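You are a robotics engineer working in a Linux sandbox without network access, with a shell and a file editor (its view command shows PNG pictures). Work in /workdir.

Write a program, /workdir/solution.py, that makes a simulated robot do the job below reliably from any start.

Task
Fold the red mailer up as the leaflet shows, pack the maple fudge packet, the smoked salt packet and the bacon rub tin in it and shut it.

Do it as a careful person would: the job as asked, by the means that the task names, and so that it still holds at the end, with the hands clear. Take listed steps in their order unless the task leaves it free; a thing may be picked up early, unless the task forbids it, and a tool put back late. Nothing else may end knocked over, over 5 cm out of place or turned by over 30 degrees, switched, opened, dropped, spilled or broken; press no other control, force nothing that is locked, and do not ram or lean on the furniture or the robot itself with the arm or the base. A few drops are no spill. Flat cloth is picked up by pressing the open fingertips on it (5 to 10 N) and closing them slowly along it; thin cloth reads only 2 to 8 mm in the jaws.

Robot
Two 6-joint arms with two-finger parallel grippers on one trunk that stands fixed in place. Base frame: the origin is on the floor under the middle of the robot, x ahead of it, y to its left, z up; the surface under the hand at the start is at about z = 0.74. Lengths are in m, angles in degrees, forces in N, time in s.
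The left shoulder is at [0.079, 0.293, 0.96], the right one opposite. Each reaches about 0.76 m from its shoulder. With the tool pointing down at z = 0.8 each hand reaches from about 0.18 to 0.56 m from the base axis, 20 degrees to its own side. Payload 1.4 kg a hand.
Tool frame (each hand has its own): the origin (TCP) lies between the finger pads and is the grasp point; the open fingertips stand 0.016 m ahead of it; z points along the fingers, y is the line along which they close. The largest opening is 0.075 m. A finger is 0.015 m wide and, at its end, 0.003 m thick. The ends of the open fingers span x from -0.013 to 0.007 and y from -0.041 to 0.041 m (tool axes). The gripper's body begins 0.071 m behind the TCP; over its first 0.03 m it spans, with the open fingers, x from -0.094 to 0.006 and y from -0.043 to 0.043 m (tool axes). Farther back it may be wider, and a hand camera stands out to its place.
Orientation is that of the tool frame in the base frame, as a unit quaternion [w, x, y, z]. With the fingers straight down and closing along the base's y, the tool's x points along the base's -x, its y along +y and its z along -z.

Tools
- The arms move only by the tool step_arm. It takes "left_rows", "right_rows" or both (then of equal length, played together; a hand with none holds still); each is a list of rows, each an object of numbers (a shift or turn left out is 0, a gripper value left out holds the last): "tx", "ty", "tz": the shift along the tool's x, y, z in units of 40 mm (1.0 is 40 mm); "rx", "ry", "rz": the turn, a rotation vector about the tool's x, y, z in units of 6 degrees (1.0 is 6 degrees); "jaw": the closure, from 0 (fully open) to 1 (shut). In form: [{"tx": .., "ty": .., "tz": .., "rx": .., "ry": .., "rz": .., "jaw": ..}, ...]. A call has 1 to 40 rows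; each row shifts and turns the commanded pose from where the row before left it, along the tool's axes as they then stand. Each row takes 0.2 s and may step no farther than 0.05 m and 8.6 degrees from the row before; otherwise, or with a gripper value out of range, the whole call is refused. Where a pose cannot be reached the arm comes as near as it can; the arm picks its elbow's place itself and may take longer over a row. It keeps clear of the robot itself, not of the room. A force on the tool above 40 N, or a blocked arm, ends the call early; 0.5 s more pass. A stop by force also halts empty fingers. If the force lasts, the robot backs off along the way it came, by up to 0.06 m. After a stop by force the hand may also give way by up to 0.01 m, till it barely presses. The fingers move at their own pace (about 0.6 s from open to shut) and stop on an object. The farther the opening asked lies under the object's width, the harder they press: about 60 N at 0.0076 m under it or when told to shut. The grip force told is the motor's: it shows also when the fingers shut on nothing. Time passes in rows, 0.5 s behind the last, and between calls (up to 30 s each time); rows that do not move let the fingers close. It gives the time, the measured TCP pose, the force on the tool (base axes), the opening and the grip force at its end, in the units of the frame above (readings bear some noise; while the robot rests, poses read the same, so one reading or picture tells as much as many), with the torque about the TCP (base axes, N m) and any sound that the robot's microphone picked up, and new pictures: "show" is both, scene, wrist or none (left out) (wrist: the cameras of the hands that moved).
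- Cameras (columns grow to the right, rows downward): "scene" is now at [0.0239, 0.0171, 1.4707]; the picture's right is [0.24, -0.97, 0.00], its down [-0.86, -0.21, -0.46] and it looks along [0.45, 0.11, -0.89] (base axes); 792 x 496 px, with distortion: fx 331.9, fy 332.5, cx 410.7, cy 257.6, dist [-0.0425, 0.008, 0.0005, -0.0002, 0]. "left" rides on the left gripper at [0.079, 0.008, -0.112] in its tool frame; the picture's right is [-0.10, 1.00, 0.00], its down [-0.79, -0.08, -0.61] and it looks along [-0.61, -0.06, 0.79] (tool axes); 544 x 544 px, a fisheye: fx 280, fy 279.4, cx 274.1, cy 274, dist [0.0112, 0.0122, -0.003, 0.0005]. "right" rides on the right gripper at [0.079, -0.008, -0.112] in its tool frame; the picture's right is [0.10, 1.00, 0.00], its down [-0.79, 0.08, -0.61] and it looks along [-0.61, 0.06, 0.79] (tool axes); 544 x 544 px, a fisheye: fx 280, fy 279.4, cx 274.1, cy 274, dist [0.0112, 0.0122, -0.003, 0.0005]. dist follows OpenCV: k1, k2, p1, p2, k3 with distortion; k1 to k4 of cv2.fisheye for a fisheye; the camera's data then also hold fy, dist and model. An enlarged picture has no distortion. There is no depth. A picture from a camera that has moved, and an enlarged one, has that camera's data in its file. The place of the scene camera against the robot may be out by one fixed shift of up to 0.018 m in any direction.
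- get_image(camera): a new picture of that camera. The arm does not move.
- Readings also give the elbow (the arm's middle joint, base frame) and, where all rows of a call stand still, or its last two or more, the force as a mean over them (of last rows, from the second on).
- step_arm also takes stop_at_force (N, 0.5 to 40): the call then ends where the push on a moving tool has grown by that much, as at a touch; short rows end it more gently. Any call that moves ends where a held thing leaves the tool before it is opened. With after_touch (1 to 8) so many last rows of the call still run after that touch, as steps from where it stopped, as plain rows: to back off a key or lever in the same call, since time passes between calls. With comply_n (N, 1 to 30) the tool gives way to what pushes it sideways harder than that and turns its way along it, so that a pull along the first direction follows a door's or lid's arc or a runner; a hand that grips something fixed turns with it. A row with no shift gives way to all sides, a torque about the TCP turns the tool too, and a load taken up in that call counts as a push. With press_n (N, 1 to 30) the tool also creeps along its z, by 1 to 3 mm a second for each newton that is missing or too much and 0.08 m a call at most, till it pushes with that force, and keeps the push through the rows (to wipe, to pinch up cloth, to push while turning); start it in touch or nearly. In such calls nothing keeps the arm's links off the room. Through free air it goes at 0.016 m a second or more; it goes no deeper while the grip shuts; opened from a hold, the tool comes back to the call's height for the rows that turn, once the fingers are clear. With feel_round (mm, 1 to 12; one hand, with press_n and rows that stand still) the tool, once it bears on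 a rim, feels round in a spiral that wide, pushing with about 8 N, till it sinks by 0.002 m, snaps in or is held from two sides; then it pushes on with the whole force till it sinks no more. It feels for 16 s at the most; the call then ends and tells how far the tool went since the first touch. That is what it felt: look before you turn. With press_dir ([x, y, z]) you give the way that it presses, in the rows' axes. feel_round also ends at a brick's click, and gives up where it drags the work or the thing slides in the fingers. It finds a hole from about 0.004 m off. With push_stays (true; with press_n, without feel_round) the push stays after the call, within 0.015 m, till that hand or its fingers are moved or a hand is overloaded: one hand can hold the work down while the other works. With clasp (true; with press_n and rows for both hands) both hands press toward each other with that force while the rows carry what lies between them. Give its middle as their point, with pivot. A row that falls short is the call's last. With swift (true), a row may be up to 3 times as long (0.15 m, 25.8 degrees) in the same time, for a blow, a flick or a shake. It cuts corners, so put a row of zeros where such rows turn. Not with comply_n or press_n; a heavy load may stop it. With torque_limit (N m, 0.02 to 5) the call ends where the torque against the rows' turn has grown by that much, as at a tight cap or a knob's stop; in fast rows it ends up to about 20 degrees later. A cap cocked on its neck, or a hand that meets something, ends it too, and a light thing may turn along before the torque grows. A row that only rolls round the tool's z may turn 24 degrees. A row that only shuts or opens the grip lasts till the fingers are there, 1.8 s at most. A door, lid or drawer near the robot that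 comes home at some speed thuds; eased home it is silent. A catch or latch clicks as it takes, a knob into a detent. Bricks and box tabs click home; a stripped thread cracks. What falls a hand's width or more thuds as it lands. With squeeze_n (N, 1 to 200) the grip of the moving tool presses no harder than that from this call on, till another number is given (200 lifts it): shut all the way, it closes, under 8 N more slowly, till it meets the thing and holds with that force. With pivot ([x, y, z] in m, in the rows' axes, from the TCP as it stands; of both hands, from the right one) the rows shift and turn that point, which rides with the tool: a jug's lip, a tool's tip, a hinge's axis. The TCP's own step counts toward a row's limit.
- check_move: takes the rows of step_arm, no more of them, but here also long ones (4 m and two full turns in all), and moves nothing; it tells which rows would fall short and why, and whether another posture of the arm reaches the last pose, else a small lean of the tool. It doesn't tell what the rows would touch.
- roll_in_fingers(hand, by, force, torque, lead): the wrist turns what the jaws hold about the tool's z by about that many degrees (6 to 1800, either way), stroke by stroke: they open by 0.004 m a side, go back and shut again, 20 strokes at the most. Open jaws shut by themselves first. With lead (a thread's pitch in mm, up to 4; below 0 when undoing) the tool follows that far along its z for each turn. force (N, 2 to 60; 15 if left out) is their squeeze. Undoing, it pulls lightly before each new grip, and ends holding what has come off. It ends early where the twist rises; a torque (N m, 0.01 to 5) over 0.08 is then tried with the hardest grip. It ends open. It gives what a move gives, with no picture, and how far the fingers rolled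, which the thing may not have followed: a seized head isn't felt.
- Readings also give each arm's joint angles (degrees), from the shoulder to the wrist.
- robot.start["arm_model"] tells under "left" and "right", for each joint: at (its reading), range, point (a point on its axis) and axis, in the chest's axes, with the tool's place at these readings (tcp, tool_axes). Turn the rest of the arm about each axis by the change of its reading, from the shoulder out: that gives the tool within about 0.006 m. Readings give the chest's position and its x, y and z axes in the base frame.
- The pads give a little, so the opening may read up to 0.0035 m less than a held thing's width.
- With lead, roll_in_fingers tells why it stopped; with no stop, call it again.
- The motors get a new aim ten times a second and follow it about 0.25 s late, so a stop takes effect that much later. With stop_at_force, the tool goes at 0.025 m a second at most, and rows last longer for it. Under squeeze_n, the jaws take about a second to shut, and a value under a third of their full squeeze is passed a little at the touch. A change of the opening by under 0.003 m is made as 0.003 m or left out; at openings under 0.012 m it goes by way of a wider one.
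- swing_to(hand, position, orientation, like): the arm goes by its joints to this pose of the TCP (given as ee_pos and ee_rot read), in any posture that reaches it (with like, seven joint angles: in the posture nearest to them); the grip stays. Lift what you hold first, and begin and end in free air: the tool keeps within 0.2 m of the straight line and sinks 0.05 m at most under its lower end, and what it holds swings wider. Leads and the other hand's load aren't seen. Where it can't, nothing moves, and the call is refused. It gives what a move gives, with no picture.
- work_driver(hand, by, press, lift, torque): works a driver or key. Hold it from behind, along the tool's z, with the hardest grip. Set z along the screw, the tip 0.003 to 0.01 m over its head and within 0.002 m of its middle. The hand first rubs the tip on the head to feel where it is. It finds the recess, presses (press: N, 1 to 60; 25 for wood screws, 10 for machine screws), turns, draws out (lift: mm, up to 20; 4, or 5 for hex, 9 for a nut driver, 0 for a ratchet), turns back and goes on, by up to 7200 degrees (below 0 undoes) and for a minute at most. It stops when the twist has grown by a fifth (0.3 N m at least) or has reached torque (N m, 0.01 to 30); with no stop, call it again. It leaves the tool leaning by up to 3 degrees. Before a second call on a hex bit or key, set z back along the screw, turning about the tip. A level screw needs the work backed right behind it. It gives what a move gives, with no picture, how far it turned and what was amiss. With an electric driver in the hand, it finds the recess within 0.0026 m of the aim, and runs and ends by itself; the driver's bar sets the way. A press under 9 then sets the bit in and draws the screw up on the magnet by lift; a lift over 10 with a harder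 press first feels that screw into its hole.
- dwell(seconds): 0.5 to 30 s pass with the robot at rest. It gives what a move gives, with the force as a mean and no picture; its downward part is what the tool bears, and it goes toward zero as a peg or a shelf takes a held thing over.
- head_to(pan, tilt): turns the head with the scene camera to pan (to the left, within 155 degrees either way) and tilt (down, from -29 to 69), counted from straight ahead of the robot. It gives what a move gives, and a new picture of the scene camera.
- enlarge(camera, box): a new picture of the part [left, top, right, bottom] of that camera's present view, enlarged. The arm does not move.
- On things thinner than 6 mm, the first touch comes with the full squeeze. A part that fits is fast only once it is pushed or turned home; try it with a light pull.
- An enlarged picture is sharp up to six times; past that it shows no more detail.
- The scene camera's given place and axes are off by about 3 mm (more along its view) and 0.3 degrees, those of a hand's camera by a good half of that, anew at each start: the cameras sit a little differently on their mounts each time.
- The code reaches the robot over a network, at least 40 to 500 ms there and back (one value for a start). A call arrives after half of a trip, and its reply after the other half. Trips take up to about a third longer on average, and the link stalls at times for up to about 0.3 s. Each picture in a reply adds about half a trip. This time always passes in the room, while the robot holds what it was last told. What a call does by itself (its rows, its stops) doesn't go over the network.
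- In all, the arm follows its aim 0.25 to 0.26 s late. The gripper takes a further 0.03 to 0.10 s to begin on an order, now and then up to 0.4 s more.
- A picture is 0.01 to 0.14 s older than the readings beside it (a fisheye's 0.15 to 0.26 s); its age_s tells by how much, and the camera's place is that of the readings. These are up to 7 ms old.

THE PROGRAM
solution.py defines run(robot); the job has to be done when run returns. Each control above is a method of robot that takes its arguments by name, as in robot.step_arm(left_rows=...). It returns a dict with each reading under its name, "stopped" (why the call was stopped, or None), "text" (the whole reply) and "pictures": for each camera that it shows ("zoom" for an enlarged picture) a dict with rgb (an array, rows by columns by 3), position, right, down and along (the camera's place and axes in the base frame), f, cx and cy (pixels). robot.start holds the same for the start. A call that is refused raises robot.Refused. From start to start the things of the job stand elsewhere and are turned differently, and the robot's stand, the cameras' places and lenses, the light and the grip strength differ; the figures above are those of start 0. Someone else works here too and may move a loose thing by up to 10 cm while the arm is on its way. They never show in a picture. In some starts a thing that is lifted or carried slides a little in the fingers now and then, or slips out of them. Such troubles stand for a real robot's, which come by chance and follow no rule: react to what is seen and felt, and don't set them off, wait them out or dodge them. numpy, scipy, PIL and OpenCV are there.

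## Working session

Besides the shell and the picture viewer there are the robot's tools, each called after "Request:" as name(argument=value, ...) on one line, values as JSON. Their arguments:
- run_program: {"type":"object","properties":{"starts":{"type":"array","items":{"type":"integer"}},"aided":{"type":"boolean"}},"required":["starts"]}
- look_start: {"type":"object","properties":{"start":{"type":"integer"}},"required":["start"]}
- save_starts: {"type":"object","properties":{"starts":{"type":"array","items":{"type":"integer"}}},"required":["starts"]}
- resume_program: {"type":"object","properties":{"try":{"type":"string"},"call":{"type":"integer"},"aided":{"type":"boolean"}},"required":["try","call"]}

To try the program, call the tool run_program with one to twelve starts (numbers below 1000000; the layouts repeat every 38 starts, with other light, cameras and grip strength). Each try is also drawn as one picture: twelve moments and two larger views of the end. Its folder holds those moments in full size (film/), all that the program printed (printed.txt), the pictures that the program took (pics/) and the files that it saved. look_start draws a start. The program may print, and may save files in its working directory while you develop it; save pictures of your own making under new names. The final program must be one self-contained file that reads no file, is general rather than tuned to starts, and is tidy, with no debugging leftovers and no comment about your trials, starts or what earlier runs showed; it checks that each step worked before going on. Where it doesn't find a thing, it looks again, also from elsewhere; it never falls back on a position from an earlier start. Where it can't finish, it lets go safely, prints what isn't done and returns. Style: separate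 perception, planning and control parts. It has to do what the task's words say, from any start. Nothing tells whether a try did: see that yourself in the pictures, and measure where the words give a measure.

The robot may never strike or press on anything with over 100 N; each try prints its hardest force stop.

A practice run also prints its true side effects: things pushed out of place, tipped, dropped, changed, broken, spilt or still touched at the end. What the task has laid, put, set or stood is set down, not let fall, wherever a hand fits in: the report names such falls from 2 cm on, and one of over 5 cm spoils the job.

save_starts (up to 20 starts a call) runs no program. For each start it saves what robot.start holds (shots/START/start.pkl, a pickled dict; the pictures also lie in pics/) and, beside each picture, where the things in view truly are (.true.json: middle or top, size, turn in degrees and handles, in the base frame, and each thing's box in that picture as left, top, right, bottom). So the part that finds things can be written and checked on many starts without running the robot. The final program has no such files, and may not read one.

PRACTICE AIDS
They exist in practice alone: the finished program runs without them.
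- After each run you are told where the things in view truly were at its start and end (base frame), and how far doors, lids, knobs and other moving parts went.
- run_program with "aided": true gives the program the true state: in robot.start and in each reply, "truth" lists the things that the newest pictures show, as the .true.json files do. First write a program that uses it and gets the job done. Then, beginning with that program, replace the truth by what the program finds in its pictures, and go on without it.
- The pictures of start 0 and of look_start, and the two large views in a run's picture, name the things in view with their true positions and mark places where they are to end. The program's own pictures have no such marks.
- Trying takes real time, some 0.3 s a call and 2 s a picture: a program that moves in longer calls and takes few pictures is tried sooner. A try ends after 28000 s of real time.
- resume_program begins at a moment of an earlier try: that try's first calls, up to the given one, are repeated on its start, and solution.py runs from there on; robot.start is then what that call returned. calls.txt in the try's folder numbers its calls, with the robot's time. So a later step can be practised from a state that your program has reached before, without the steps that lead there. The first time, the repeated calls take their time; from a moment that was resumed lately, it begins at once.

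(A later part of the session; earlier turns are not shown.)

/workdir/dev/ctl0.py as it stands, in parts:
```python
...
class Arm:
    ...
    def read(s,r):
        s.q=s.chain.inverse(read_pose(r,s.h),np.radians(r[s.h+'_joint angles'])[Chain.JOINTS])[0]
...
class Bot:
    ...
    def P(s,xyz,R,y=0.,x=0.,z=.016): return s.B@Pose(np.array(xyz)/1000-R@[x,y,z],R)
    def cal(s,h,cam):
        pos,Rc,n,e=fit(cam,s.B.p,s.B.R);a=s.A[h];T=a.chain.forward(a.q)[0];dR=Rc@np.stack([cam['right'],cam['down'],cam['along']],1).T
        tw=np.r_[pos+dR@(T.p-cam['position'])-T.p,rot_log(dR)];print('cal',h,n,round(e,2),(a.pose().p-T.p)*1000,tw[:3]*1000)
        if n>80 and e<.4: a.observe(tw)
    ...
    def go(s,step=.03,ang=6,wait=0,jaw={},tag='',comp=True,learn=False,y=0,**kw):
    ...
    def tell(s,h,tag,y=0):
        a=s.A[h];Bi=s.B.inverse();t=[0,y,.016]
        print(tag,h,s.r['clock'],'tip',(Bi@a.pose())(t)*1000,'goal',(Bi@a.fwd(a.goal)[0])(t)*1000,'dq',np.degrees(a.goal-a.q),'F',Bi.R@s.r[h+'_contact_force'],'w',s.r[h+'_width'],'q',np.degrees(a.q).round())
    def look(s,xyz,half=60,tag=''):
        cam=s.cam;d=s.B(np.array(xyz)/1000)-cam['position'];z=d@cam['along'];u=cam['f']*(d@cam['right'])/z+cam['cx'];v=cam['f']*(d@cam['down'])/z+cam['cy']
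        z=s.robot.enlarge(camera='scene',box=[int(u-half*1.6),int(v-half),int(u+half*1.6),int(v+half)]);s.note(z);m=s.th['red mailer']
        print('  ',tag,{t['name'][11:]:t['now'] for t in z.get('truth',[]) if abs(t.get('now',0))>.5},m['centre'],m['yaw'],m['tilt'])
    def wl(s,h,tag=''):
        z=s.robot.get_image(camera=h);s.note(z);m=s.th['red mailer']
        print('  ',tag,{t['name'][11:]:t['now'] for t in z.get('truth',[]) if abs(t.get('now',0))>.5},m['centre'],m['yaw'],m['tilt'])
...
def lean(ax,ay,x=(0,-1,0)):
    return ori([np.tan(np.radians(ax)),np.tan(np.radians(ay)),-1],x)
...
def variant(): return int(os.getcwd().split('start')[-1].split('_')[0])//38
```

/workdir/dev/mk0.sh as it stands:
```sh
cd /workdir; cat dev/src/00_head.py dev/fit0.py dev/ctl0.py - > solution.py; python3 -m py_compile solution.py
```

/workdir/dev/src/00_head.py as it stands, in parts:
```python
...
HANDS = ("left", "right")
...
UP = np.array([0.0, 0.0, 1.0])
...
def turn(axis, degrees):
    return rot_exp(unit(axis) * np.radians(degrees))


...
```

View /workdir/runs/003_start0/pics/001_zoom.png

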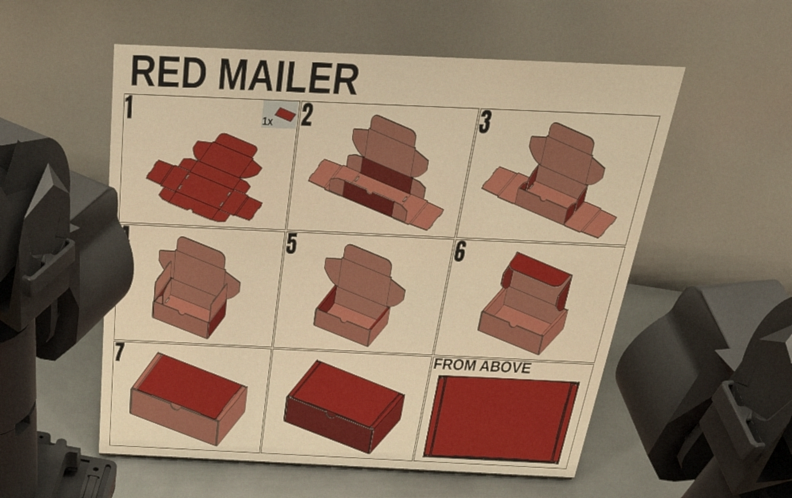

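```bash
cd /workdir; sh dev/mk0.sh <<'E'
def run(robot):
    sys.stdout=open('log.txt','w',buffering=1)
    b=Bot(robot);P=b.P;v=variant()
    for h in HANDS: b.cal(h,robot.start['pictures'][h])
    RL=lean(35,-10);y=.039
    if v in(0,1): RR=lean(0,4,(1,0,0));H=np.array([55,-56.5,0]);o=np.array([0,-1,0]);r=62;N,U=[(8,3),(5,4)][v]
    if v==2: RR=lean(-4,0);y=-.039;H=np.array([95,-84,0]);o=np.array([1,0,0]);r=52;N,U=5,1
    if v==3: RR=lean(-4,0);y=-.039;H=np.array([98.3,0,0]);o=np.array([1,0,0]);r=132;N,U=4,1
    b.go(left=P((-60,0,70),RL),right=P(H+o*(r+10)+UP*50,RR,y),jaw={'left':1},wait=2,learn=True,show='wrist')
    for h in HANDS: b.cal(h,b.r['pictures'][h])
    b.go(left=P((-60,20,12),RL),right=P(H+o*(r+7)+UP*8,RR,y),wait=2,step=.01,learn=True,show='wrist',y=y)
    for h in HANDS: b.cal(h,b.r['pictures'][h])
    b.go(left=(P((-60,20,3),RL),(5,0,-22)),step=.004,wait=1)
    def arc(a,r,N,U):
        a=np.radians(a);d=o*np.cos(a)+UP*np.sin(a);t=UP*np.cos(a)-o*np.sin(a);return (P(d*r+H,RR,y),-o*N*np.cos(a)+t*U)
    b.go(right=[(P(H+o*(r+5),RR,y),(0,0,-4)),(P(H+o*r,RR,y),-o*N-UP*3)],step=.003,wait=1,tag='push',y=y);b.wl('right')
    for a0 in (0,12,24,36,48):
        b.go(right=[arc(a,r,N,U) for a in(a0+4,a0+8,a0+12)],step=.008,tag='lift%d'%(a0+12),y=y)
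        print('   nopic',{t['name'][11:]:t['now'] for t in b.r.get('truth',[]) if abs(t.get('now',0))>.5});b.wl('right')
    b.go(right=P(H+o*(r+10)+UP*r*.6,RR,y),step=.008);b.wl('right','off');b.look(H,80)
    b.robot.dwell(seconds=5);b.look(H,80)
E
```

```text
(no output)
```

Request:
run_program(starts=[17,55,93,131], aided=true)

```text
start 17: the program ran to its end; ended at 26 s after 20 calls; force stops 0; side effects: gift box is still touched; picture: runs/012_start17/film.png
truly, at the start (base frame, m): red mailer middle [0.456, 0.002, 0.741], turned -93.0 degrees; maple fudge packet middle [0.568, 0.217, 0.749], turned 133.0 degrees; red mailer inside top [0.46, 0.002, 0.743], turned -93.0 degrees; smoked salt packet middle [0.448, 0.338, 0.749], turned -59.0 degrees; bacon rub tin middle [0.681, -0.278, 0.749], turned 152.0 degrees; red mailer right front ear middle [0.364, -0.114, 0.741], turned to -0.0 degrees (shut 90.0, open 0.0); red mailer left front ear middle [0.375, 0.126, 0.741], turned to -0.0 degrees (shut 90.0, open 0.0); red mailer left inner wall middle [0.465, 0.201, 0.741], turned to 0.0 degrees (shut 90.0, open 0.0); red mailer left wall top middle [0.464, 0.167, 0.741], turned to 0.0 degrees (shut 90.0, open 0.0); red mailer front wall middle [0.369, 0.006, 0.741], turned to 0.0 degrees (shut 90.0, open 0.0); red mailer right outer wall middle [0.45, -0.128, 0.741], turned to -0.0 degrees (shut 90.0, open 0.0); red mailer right wall top middle [0.449, -0.163, 0.741], turned to 0.0 degrees (shut 90.0, open 0.0); red mailer left outer wall middle [0.462, 0.132, 0.741], turned to -0.0 degrees (shut 90.0, open 0.0); red mailer right inner wall middle [0.447, -0.197, 0.741], turned to 0.0 degrees (shut 90.0, open 0.0); red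 mailer right back ear middle [0.537, -0.122, 0.741], turned to 0.0 degrees (shut 90.0, open 0.0); red mailer left back ear middle [0.548, 0.118, 0.741], turned to 0.0 degrees (shut 90.0, open 0.0)
truly, at the end (base frame, m): red mailer middle [0.46, 0.0, 0.741], turned -91.0 degrees; maple fudge packet middle [0.568, 0.217, 0.749], turned 133.0 degrees; red mailer inside top [0.464, 0.0, 0.743], turned -91.0 degrees; bacon rub tin middle [0.681, -0.278, 0.749], turned 152.0 degrees; red mailer left outer wall middle [0.461, 0.13, 0.741], turned to 0.0 degrees (shut 90.0, open 0.0); red mailer front wall middle [0.372, 0.001, 0.742], turned to 0.3 degrees (shut 90.0, open 0.0); red mailer right front ear middle [0.372, -0.119, 0.742], turned to 0.0 degrees (shut 90.0, open 0.0); red mailer left back ear middle [0.548, 0.119, 0.742], turned to 0.0 degrees (shut 90.0, open 0.0); red mailer back wall middle [0.548, -0.001, 0.742], turned to 0.0 degrees (shut 90.0, open 0.0); red mailer left wall top middle [0.462, 0.165, 0.742], turned to -0.0 degrees (shut 90.0, open 0.0); red mailer left front ear middle [0.374, 0.121, 0.742], turned to 0.0 degrees (shut 90.0, open 0.0); red mailer right outer wall middle [0.458, -0.13, 0.742], turned to 0.2 degrees (shut 90.0, open 0.0); red mailer left inner wall middle [0.462, 0.199, 0.742], turned to -0.0 degrees (shut 90.0, open 0.0); red mailer right wall top middle [0.458, -0.165, 0.742], turned to -0.0 degrees (shut 90.0, open 0.0); red mailer left lid wing middle [0.636, 0.108, 0.742], turned to 0.0 degrees (shut 90.0, open 0.0); red mailer lid middle [0.634, -0.002, 0.742], turned to -0.0 degrees (shut 90.0, open 0.0)
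truly, parts that move: red mailer right front ear turns from 90 (shut) to 0 (open) degrees: -0 at the start, -0 to -0 on the way, 0 at the end; red mailer left front ear turns from 90 (shut) to 0 (open) degrees: -0 at the start, -0 to -0 on the way, 0 at the end; red mailer left inner wall turns from 90 (shut) to 0 (open) degrees: 0 at the start, 0 to 0 on the way, -0 at the end; red mailer left wall top turns from 90 (shut) to 0 (open) degrees: 0 at the start, 0 to 0 on the way, -0 at the end; red mailer front wall turns from 90 (shut) to 0 (open) degrees: 0 at the start, 0 to 0.3 on the way, 0.3 at the end; red mailer right outer wall turns from 90 (shut) to 0 (open) degrees: -0 at the start, -0 to 0.2 on the way, 0.2 at the end; red mailer right wall top turns from 90 (shut) to 0 (open) degrees: 0 at the start, 0 to 0 on the way, -0 at the end; red mailer left outer wall turns from 90 (shut) to 0 (open) degrees: -0 at the start, -0 to -0 on the way, 0 at the end

start 55: the program ran to its end; ended at 31 s after 20 calls; force stops 0; side effects: gift box is still touched; picture: runs/012_start55/film.png
truly, at the start (base frame, m): red mailer middle [0.456, 0.002, 0.741], turned -93.0 degrees; maple fudge packet middle [0.568, 0.217, 0.749], turned 133.0 degrees; red mailer inside top [0.46, 0.002, 0.743], turned -93.0 degrees; smoked salt packet middle [0.449, 0.338, 0.749], turned -59.0 degrees; bacon rub tin middle [0.681, -0.279, 0.749], turned 152.0 degrees; red mailer right front ear middle [0.364, -0.114, 0.741], turned to -0.0 degrees (shut 90.0, open 0.0); red mailer front wall middle [0.369, 0.006, 0.741], turned to 0.0 degrees (shut 90.0, open 0.0); red mailer right outer wall middle [0.45, -0.128, 0.741], turned to -0.0 degrees (shut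 90.0, open 0.0); red mailer right wall top middle [0.449, -0.163, 0.741], turned to 0.0 degrees (shut 90.0, open 0.0); copper coil middle [0.379, 0.619, 0.757], turned -90.0 degrees; red mailer right inner wall middle [0.447, -0.197, 0.741], turned to 0.0 degrees (shut 90.0, open 0.0); coil rest middle [0.379, 0.619, 0.747], turned -90.0 degrees; red mailer right back ear middle [0.537, -0.122, 0.741], turned to 0.0 degrees (shut 90.0, open 0.0); red mailer left front ear middle [0.375, 0.126, 0.741], turned to -0.0 degrees (shut 90.0, open 0.0); red mailer back wall middle [0.544, -0.002, 0.741], turned to -0.0 degrees (shut 90.0, open 0.0); red mailer left outer wall middle [0.462, 0.132, 0.741], turned to -0.0 degrees (shut 90.0, open 0.0)
truly, at the end (base frame, m): red mailer middle [0.459, 0.0, 0.741], turned -91.0 degrees; maple fudge packet middle [0.568, 0.217, 0.749], turned 133.0 degrees; red mailer inside top [0.463, 0.0, 0.743], turned -91.0 degrees; bacon rub tin middle [0.681, -0.279, 0.749], turned 152.0 degrees; red mailer left outer wall middle [0.462, 0.13, 0.741], turned to 0.0 degrees (shut 90.0, open 0.0); red mailer front wall middle [0.371, 0.002, 0.742], turned to 0.4 degrees (shut 90.0, open 0.0); red mailer right front ear middle [0.369, -0.118, 0.742], turned to 0.0 degrees (shut 90.0, open 0.0); red mailer left back ear middle [0.548, 0.118, 0.742], turned to 0.0 degrees (shut 90.0, open 0.0); red mailer back wall middle [0.547, -0.002, 0.742], turned to 0.0 degrees (shut 90.0, open 0.0); red mailer left wall top middle [0.462, 0.165, 0.742], turned to -0.0 degrees (shut 90.0, open 0.0); red mailer left front ear middle [0.375, 0.122, 0.742], turned to 0.0 degrees (shut 90.0, open 0.0); red mailer right outer wall middle [0.456, -0.13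, 0.742], turned to 0.2 degrees (shut 90.0, open 0.0); red mailer left inner wall middle [0.463, 0.199, 0.742], turned to -0.0 degrees (shut 90.0, open 0.0); red mailer right wall top middle [0.455, -0.164, 0.742], turned to -0.0 degrees (shut 90.0, open 0.0); red mailer left lid wing middle [0.636, 0.107, 0.742], turned to 0.0 degrees (shut 90.0, open 0.0); red mailer lid middle [0.633, -0.004, 0.742], turned to -0.0 degrees (shut 90.0, open 0.0)
truly, parts that move: red mailer right front ear turns from 90 (shut) to 0 (open) degrees: -0 at the start, -0 to -0 on the way, 0 at the end; red mailer front wall turns from 90 (shut) to 0 (open) degrees: 0 at the start, 0 to 0.4 on the way, 0.4 at the end; red mailer right outer wall turns from 90 (shut) to 0 (open) degrees: -0 at the start, -0 to 0.2 on the way, 0.2 at the end; red mailer right wall top turns from 90 (shut) to 0 (open) degrees: 0 at the start, 0 to 0 on the way, -0 at the end; red mailer right inner wall turns from 90 (shut) to 0 (open) degrees: 0 at the start, 0 to 0 on the way, 0 at the end; red mailer right back ear turns from 90 (shut) to 0 (open) degrees: 0 at the start, 0 to 0 on the way, 0 at the end; red mailer left front ear turns from 90 (shut) to 0 (open) degrees: -0 at the start, -0 to -0 on the way, 0 at the end; red mailer back wall turns from 90 (shut) to 0 (open) degrees: -0 at the start, -0 to 0.1 on the way, 0 at the end

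start 93: the program ran to its end; ended at 33 s after 20 calls; force stops 0; side effects: gift box is still touched; picture: runs/012_start93/film.png
truly, at the start (base frame, m): red mailer middle [0.456, 0.002, 0.741], turned -93.0 degrees; maple fudge packet middle [0.568, 0.217, 0.749], turned 133.0 degrees; red mailer inside top [0.46, 0.002, 0.743], turned -93.0 degrees; smoked salt packet middle [0.448, 0.338, 0.749], turned -59.0 degrees; bacon rub tin middle [0.681, -0.278, 0.749], turned 152.0 degrees; red mailer right front ear middle [0.364, -0.114, 0.741], turned to -0.0 degrees (shut 90.0, open 0.0); red mailer front wall middle [0.369, 0.006, 0.741], turned to 0.0 degrees (shut 90.0, open 0.0); red mailer right outer wall middle [0.45, -0.128, 0.741], turned to -0.0 degrees (shut 90.0, open 0.0); red mailer left front ear middle [0.375, 0.126, 0.741], turned to -0.0 degrees (shut 90.0, open 0.0); red mailer right wall top middle [0.449, -0.163, 0.741], turned to 0.0 degrees (shut 90.0, open 0.0); red mailer right inner wall middle [0.447, -0.197, 0.741], turned to 0.0 degrees (shut 90.0, open 0.0); red mailer left inner wall middle [0.465, 0.201, 0.741], turned to 0.0 degrees (shut 90.0, open 0.0); red mailer left wall top middle [0.464, 0.167, 0.741], turned to 0.0 degrees (shut 90.0, open 0.0); red mailer left outer wall middle [0.462, 0.132, 0.741], turned to -0.0 degrees (shut 90.0, open 0.0); red mailer right back ear middle [0.537, -0.122, 0.741], turned to 0.0 degrees (shut 90.0, open 0.0); red mailer back wall middle [0.544, -0.002, 0.741], turned to -0.0 degrees (shut 90.0, open 0.0)
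truly, at the end (base frame, m): red mailer middle [0.456, 0.002, 0.741], turned -93.0 degrees; maple fudge packet middle [0.568, 0.217, 0.749], turned 133.0 degrees; red mailer inside top [0.46, 0.002, 0.743], turned -93.0 degrees; smoked salt packet middle [0.448, 0.338, 0.749], turned -59.0 degrees; bacon rub tin middle [0.681, -0.278, 0.749], turned 152.0 degrees; red mailer right front ear middle [0.364, -0.11, 0.755], turned to 32.1 degrees (shut 90.0, open 0.0); red mailer left outer wall middle [0.462, 0.132, 0.741], turned to 0.0 degrees (shut 90.0, open 0.0); red mailer left back ear middle [0.548, 0.118, 0.742], turned to 0.0 degrees (shut 90.0, open 0.0); red mailer back wall middle [0.544, -0.002, 0.741], turned to 0.0 degrees (shut 90.0, open 0.0); red mailer right outer wall middle [0.45, -0.128, 0.742], turned to 0.0 degrees (shut 90.0, open 0.0); red mailer left wall top middle [0.464, 0.167, 0.742], turned to -0.0 degrees (shut 90.0, open 0.0); red mailer right wall top middle [0.448, -0.163, 0.742], turned to -0.0 degrees (shut 90.0, open 0.0); red mailer left front ear middle [0.375, 0.126, 0.742], turned to 0.0 degrees (shut 90.0, open 0.0); red mailer right inner wall middle [0.447, -0.197, 0.742], turned to -0.0 degrees (shut 90.0, open 0.0); red mailer front wall middle [0.369, 0.006, 0.742], turned to 0.0 degrees (shut 90.0, open 0.0); red mailer left inner wall middle [0.466, 0.201, 0.742], turned to -0.0 degrees (shut 90.0, open 0.0)
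truly, parts that move: red mailer right front ear turns from 90 (shut) to 0 (open) degrees: -0 at the start, -0 to 66 on the way, 32.1 at the end; red mailer front wall turns from 90 (shut) to 0 (open) degrees: 0 at the start, 0 to 0 on the way, 0 at the end; red mailer right outer wall turns from 90 (shut) to 0 (open) degrees: -0 at the start, -0 to -0 on the way, 0 at the end; red mailer left front ear turns from 90 (shut) to 0 (open) degrees: -0 at the start, -0 to -0 on the way, 0 at the end; red mailer right wall top turns from 90 (shut) to 0 (open) degrees: 0 at the start, 0 to 0 on the way, -0 at the end; red mailer right inner wall turns from 90 (shut) to 0 (open) degrees: 0 at the start, 0 to 0 on the way, -0 at the end; red mailer left inner wall turns from 90 (shut) to 0 (open) degrees: 0 at the start, 0 to 0 on the way, -0 at the end; red mailer left wall top turns from 90 (shut) to 0 (open) degrees: 0 at the start, 0 to 0 on the way, -0 at the end

start 131: the program ran to its end; ended at 34 s after 20 calls; force stops 0; side effects: gift box is still touched; picture: runs/012_start131/film.png
truly, at the start (base frame, m): red mailer middle [0.456, 0.002, 0.741], turned -93.0 degrees; maple fudge packet middle [0.568, 0.217, 0.749], turned 133.0 degrees; red mailer inside top [0.46, 0.002, 0.743], turned -93.0 degrees; smoked salt packet middle [0.449, 0.338, 0.749], turned -59.0 degrees; bacon rub tin middle [0.681, -0.279, 0.749], turned 152.0 degrees; red mailer left front ear middle [0.375, 0.126, 0.741], turned to -0.0 degrees (shut 90.0, open 0.0); red mailer right front ear middle [0.364, -0.114, 0.741], turned to -0.0 degrees (shut 90.0, open 0.0); red mailer left wall top middle [0.464, 0.167, 0.741], turned to 0.0 degrees (shut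 90.0, open 0.0); red mailer left outer wall middle [0.462, 0.132, 0.741], turned to -0.0 degrees (shut 90.0, open 0.0); red mailer left inner wall middle [0.466, 0.201, 0.741], turned to 0.0 degrees (shut 90.0, open 0.0); red mailer front wall middle [0.369, 0.006, 0.741], turned to 0.0 degrees (shut 90.0, open 0.0); red mailer right outer wall middle [0.45, -0.128, 0.741], turned to -0.0 degrees (shut 90.0, open 0.0); red mailer right wall top middle [0.449, -0.163, 0.741], turned to 0.0 degrees (shut 90.0, open 0.0); red mailer right inner wall middle [0.447, -0.197, 0.741], turned to 0.0 degrees (shut 90.0, open 0.0); red mailer left back ear middle [0.548, 0.118, 0.741], turned to 0.0 degrees (shut 90.0, open 0.0); red mailer right back ear middle [0.537, -0.122, 0.741], turned to 0.0 degrees (shut 90.0, open 0.0)
truly, at the end (base frame, m): red mailer middle [0.456, 0.002, 0.741], turned -93.0 degrees; maple fudge packet middle [0.568, 0.217, 0.749], turned 133.0 degrees; red mailer inside top [0.46, 0.001, 0.743], turned -93.0 degrees; smoked salt packet middle [0.449, 0.338, 0.749], turned -59.0 degrees; bacon rub tin middle [0.681, -0.279, 0.749], turned 152.0 degrees; red mailer left outer wall middle [0.462, 0.131, 0.742], turned to 0.0 degrees (shut 90.0, open 0.0); red mailer left back ear middle [0.548, 0.117, 0.742], turned to 0.0 degrees (shut 90.0, open 0.0); red mailer right inner wall middle [0.447, -0.197, 0.743], turned to 0.5 degrees (shut 90.0, open 0.0); red mailer back wall middle [0.544, -0.003, 0.741], turned to 0.0 degrees (shut 90.0, open 0.0); red mailer right wall top middle [0.448, -0.163, 0.742], turned to 0.3 degrees (shut 90.0, open 0.0); red mailer left wall top middle [0.464, 0.166, 0.742], turned to -0.0 degrees (shut 90.0, open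 0.0); red mailer right outer wall middle [0.45, -0.128, 0.742], turned to 0.6 degrees (shut 90.0, open 0.0); red mailer left front ear middle [0.375, 0.125, 0.742], turned to 0.0 degrees (shut 90.0, open 0.0); red mailer front wall middle [0.369, 0.006, 0.742], turned to -0.0 degrees (shut 90.0, open 0.0); red mailer left inner wall middle [0.466, 0.2, 0.742], turned to -0.0 degrees (shut 90.0, open 0.0); red mailer right front ear middle [0.364, -0.114, 0.742], turned to -0.0 degrees (shut 90.0, open 0.0)
truly, parts that move: red mailer left front ear turns from 90 (shut) to 0 (open) degrees: -0 at the start, -0 to -0 on the way, 0 at the end; red mailer right front ear turns from 90 (shut) to 0 (open) degrees: -0 at the start, -0 to -0 on the way, -0 at the end; red mailer left wall top turns from 90 (shut) to 0 (open) degrees: 0 at the start, 0 to 0 on the way, -0 at the end; red mailer left outer wall turns from 90 (shut) to 0 (open) degrees: -0 at the start, -0 to -0 on the way, 0 at the end; red mailer left inner wall turns from 90 (shut) to 0 (open) degrees: 0 at the start, 0 to 0 on the way, -0 at the end; red mailer front wall turns from 90 (shut) to 0 (open) degrees: 0 at the start, 0 to 0 on the way, -0 at the end; red mailer right outer wall turns from 90 (shut) to 0 (open) degrees: -0 at the start, -0 to 13.2 on the way, 0.6 at the end; red mailer right wall top turns from 90 (shut) to 0 (open) degrees: 0 at the start, 0 to 11.3 on the way, 0.3 at the end
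```

```bash
cd /workdir; for s in 17 55 93 131; do echo == $s; grep -v ^cal runs/012_start$s/log.txt | sed 's/ w 0.*//' | cut -c1-170; done
```

```text
== 17
push right 11.3 tip [  54.6 -114.8   -0.8] goal [  55.  -118.5   -0. ] dq [ 0.5 -0.1  0.1  0.6  0.4  0.5] F [  5.9 -13.7   4.7]
    {} [0.457, 0.002, 0.741] -92.0 0
lift12 right 12.8 tip [ 41.6 -69.6  28.3] goal [  55.  -117.1   12.9] dq [ 1.5  1.3  2.4  5.1 -4.   1.8] F [-1.5  0.3 -2.4]
   nopic {}
    {} [0.46, 0.0, 0.741] -91.0 0
lift24 right 14.1 tip [ 37.5 -58.6  37.1] goal [  55.  -113.1   25.2] dq [ 1.4  0.9  2.1  7.7 -4.9  1.9] F [-0.9 -1.1 -4.2]
   nopic {}
    {} [0.46, 0.0, 0.741] -91.0 0
lift36 right 15.6 tip [ 39.9 -53.2  47. ] goal [  55.  -106.7   36.4] dq [ 1.4  1.1  1.2  8.3 -4.9  2.1] F [-0.1 -1.1 -5.3]
   nopic {}
    {} [0.46, 0.0, 0.741] -91.0 0
lift48 right 17.0 tip [ 43.3 -47.4  57.6] goal [ 55.  -98.   46.1] dq [ 1.3  1.2  1.2  7.5 -5.   1.8] F [ 5.5 -7.8 -0.1]
   nopic {}
    {} [0.46, 0.0, 0.741] -91.0 0
lift60 right 18.4 tip [ 45.5 -42.4  64.5] goal [ 55.  -87.5  53.7] dq [ 1.1  1.2  1.   6.6 -4.6  1.6] F [ 6.  -7.9  0.7]
   nopic {}
    {} [0.46, 0.0, 0.741] -91.0 0
   off {} [0.46, 0.0, 0.741] -91.0 0
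    {} [0.46, 0.0, 0.741] -91.0 0
    {} [0.46, 0.0, 0.741] -91.0 0
== 55
push right 12.3 tip [  55.9 -117.4   -1.7] goal [  55.  -118.5    0. ] dq [ 0.2 -0.1 -0.3  0.5  0.2  0.3] F [  6.9 -10.8   3.3]
    {} [0.457, 0.002, 0.741] -92.0 0
lift12 right 14.4 tip [ 44.1 -80.7  29.4] goal [  55.  -117.1   12.9] dq [ 1.   1.7  1.9  3.2 -3.4  1.3] F [-1.5  0.1 -2.6]
   nopic {}
    {} [0.459, 0.001, 0.741] -91.0 0
lift24 right 16.1 tip [ 41.6 -72.2  36.4] goal [  55.  -113.1   25.2] dq [ 1.   1.   1.8  5.1 -3.8  1.3] F [-1.5 -1.1 -4.3]
   nopic {}
    {} [0.459, 0.001, 0.741] -91.0 0
lift36 right 17.8 tip [ 42.1 -64.5  47.4] goal [  55.  -106.7   36.4] dq [ 1.1  1.3  1.2  6.1 -3.7  1.7] F [-0.3 -1.  -3.9]
   nopic {}
    {} [0.459, 0.001, 0.741] -91.0 0
lift48 right 19.4 tip [ 42.5 -55.3  58.3] goal [ 55.  -98.   46.1] dq [ 1.   1.3  1.3  6.  -3.9  1.5] F [ 4.2 -6.8  0.4]
   nopic {}
    {} [0.459, 0.001, 0.741] -91.0 0
lift60 right 21.3 tip [ 45.1 -47.5  64.9] goal [ 55.  -87.5  53.7] dq [ 1.   1.3  1.   5.8 -3.9  1.2] F [ 6.6 -9.1 -0.9]
   nopic {}
    {} [0.459, 0.0, 0.741] -91.0 0
   off {} [0.459, 0.0, 0.741] -91.0 0
    {} [0.459, 0.0, 0.741] -91.0 0
    {} [0.459, 0.0, 0.741] -91.0 0
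== 93
push right 11.7 tip [145.  -86.3   0.9] goal [147. -84.  -0.] dq [-0.2 -0.1  0.3 -0.7  0.4 -0.4] F [ 7.8 -6.1  4.1]
    {} [0.456, 0.002, 0.741] -93.0 0
lift12 right 14.0 tip [144.  -86.2  10.1] goal [145.9 -84.   10.8] dq [-0.1 -0.4  0.4 -0.5  0.5 -0.4] F [ 4.8 -0.2 -4.7]
   nopic {'right front ear': 9.7}
    {'right front ear': 9.8} [0.456, 0.002, 0.741] -93.0 0
lift24 right 16.0 tip [141.2 -86.3  21.1] goal [142.5 -84.   21.2] dq [-0.  -0.1  0.1 -0.4  0.5 -0.5] F [ 5.7 -0.2 -3.3]
   nopic {'right front ear': 21.9}
    {'right front ear': 22.4} [0.456, 0.002, 0.741] -93.0 0
lift36 right 18.1 tip [135.4 -86.5  32.4] goal [137.1 -84.   30.6] dq [-0.1  0.3 -0.1 -0.3  0.5 -0.2] F [ 4.9 -0.2 -2.9]
   nopic {'right front ear': 36.2}
    {'right front ear': 36.5} [0.456, 0.002, 0.741] -93.0 0
lift48 right 20.2 tip [126.8 -86.4  42.1] goal [129.8 -84.   38.6] dq [-0.2  0.4  0.1 -0.6  0.7 -0.4] F [ 4.2 -0.8 -3. ]
   nopic {'right front ear': 50.5}
    {'right front ear': 50.7} [0.456, 0.002, 0.741] -93.0 0
lift60 right 22.3 tip [115.7 -86.6  49.4] goal [121. -84.  45.] dq [-0.4  0.5  0.2 -0.5  0.9 -0.3] F [ 6.1 -5.4  1.4]
   nopic {'right front ear': 65.9}
    {'right front ear': 66.0} [0.456, 0.002, 0.741] -93.0 0
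   off {'right front ear': 32.1} [0.456, 0.002, 0.741] -93.0 0
    {'right front ear': 32.1} [0.456, 0.002, 0.741] -93.0 0
    {'right front ear': 32.1} [0.456, 0.002, 0.741] -93.0 0
== 131
push right 10.9 tip [228.2  -0.5  -0.4] goal [230.3   0.    0. ] dq [-0.2 -0.   0.   0.1  0.1 -0.4] F [ 6.3 -8.2  4.6]
    {} [0.456, 0.002, 0.741] -93.0 0
lift12 right 13.3 tip [225.3  -0.8  26.8] goal [227.4  -0.   27.4] dq [-0.1  0.1 -0.2  0.3  0.4 -0.4] F [ 4.5 -0.2 -4.2]
   nopic {'right inner wall': 4.8, 'right wall top': 5.3, 'right outer wall': 6.8}
    {'right inner wall': 4.9, 'right wall top': 5.4, 'right outer wall': 6.8} [0.456, 0.002, 0.741] -93.0 0
lift24 right 15.8 tip [215.4  -0.4  52.7] goal [218.9   0.   53.7] dq [-0.1 -0.  -0.1  0.3  0.7 -0.4] F [ 4.4  0.6 -3.3]
   nopic {'right inner wall': 10.4, 'right wall top': 11.3, 'right outer wall': 13.2}
    {'right outer wall': 0.6} [0.456, 0.002, 0.741] -93.0 0
lift36 right 18.3 tip [184.9   1.2  75.5] goal [205.1   0.   77.6] dq [-0.9 -0.3  0.4  1.4  3.7 -0.7] F [ 0.5 -1.  -3.2]
   nopic {'right outer wall': 0.6}
    {'right outer wall': 0.6} [0.456, 0.002, 0.741] -93.0 0
lift48 right 20.7 tip [167.5  -0.4  94.1] goal [186.6   0.   98.1] dq [-0.7 -0.2 -0.3  1.9  3.8 -0.8] F [ 3.8 -7.6 -1. ]
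   nopic {'right outer wall': 0.6}
    {'right outer wall': 0.6} [0.456, 0.002, 0.741] -93.0 0
lift60 right 23.2 tip [146.2   1.8 116.3] goal [164.3   0.  114.3] dq [-0.6 -0.1  1.   0.9  3.3 -0.8] F [  5.5 -11.   -1.2]
   nopic {'right outer wall': 0.6}
    {'right outer wall': 0.6} [0.456, 0.002, 0.741] -93.0 0
   off {'right outer wall': 0.6} [0.456, 0.002, 0.741] -93.0 0
    {'right outer wall': 0.6} [0.456, 0.002, 0.741] -93.0 0
    {'right outer wall': 0.6} [0.456, 0.002, 0.741] -93.0 0
```

```bash
cd /workdir
python3 - <<'E'
s=open('dev/ctl0.py').read()
s=s.replace("""'F',Bi.R@s.r[h+'_contact_force'],'w',s.r[h+'_width'],'q',np.degrees(a.q).round())""","""s.ang())
    def ang(s): return ' '.join('%s=%.1f'%(''.join(w[0] for w in t['name'][11:].split()),t['now']) for t in s.r.get('truth',[]) if abs(t.get('now',0))>.9 and 'mailer' in t['name'])""")
open('dev/ctl0.py','w').write(s)
E
sh dev/mk0.sh <<'E'
def run(robot):
    sys.stdout=open('log.txt','w',buffering=1)
    b=Bot(robot);P=b.P;v=variant()
    for h in HANDS: b.cal(h,robot.start['pictures'][h])
    RL=lean(35,-10);y=-.039;RR=lean(-4,0);o=np.array([1,0,0])
    if v==0: H=np.array([95,-84,0]);r=52;N=5
    if v==1: RR=lean(0,4,(1,0,0));y=.039;H=np.array([40,-56.5,0]);o=np.array([0,-1,0]);r=62;N=8
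    if v==2: H=np.array([98.3,0,0]);r=132;N=4
    if v==3: H=np.array([87.3,185,0]);r=54;N=4;RR=lean(-4,20)
    hold=np.array([-40,20,0])
    b.go(left=P(hold+UP*70,RL),right=P(H+o*(r+10)+UP*50,RR,y),jaw={'left':1},wait=2,learn=True,show='wrist')
    for h in HANDS: b.cal(h,b.r['pictures'][h])
    b.go(left=P(hold+UP*12,RL),right=P(H+o*(r+7)+UP*8,RR,y),wait=2,step=.01,learn=True,show='wrist',y=y)
    for h in HANDS: b.cal(h,b.r['pictures'][h])
    b.go(left=(P(hold+UP*3,RL),(5,0,-25)),step=.004,wait=1)
    def arc(a,r,N,U,R=None):
        a=np.radians(a);d=o*np.cos(a)+UP*np.sin(a);t=UP*np.cos(a)-o*np.sin(a);return (P(d*r+H,RR if R is None else R,y),-d*N+t*U)
    b.go(right=[(P(H+o*(r+5),RR,y),(0,0,-4)),(P(H+o*r,RR,y),-o*N-UP*3)],step=.003,wait=1,tag='push',y=y,show='wrist')
    b.go(right=arc(0,r,N,-1),wait=1,tag='unload',y=y)
    b.go(right=arc(1,r,N,0),wait=1,tag='unload',y=y)
    if v<2:
        Fy=[2.5,6][v]
        for a0 in (0,12,24,36,48):
            b.go(right=[arc(a,r,N,Fy*min(1,a/34)) for a in(a0+3,a0+6,a0+9,a0+12)],step=.008,tag='lift%d'%(a0+12),y=y)
        b.go(right=[arc(70,r,2,Fy),arc(75,r-10,0,Fy)],step=.008,tag='deep',y=y)
        last=75
        for top in (90,110,125,140):
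            b.go(right=[arc(a,r-12,0,Fy) for a in np.arange(last,top+1,5)],step=.008,tag='to%d'%top,y=y,wait=1)
            b.go(right=[arc(a,r-12,0,0) for a in np.arange(top,top-61,-10)],step=.012,tag='back',y=y,wait=1,show='wrist');last=top-50
    else:
        e=H+o*r;ay=[0,20][v-2]
        for z,l,dx in((5,4,0),(10,4,1),(15,4,1.5),(18,15,2),(21,30,3),(24,45,4),(26,58,5)):
            R=turn((0,1,0),l-4)@RR
            b.go(right=(P(e+UP*z-o*dx,R,y),-o*3+UP*z*.04),step=.003,ang=4,tag='z%d l%d'%(z,l),y=y)
        b.wl('right');b.look(e,60)
        b.go(right=P(e+UP*12-o*35,R,y),step=.005,tag='in',y=y,show='wrist');b.look(e,60)
E
```

```text
(no output)
```

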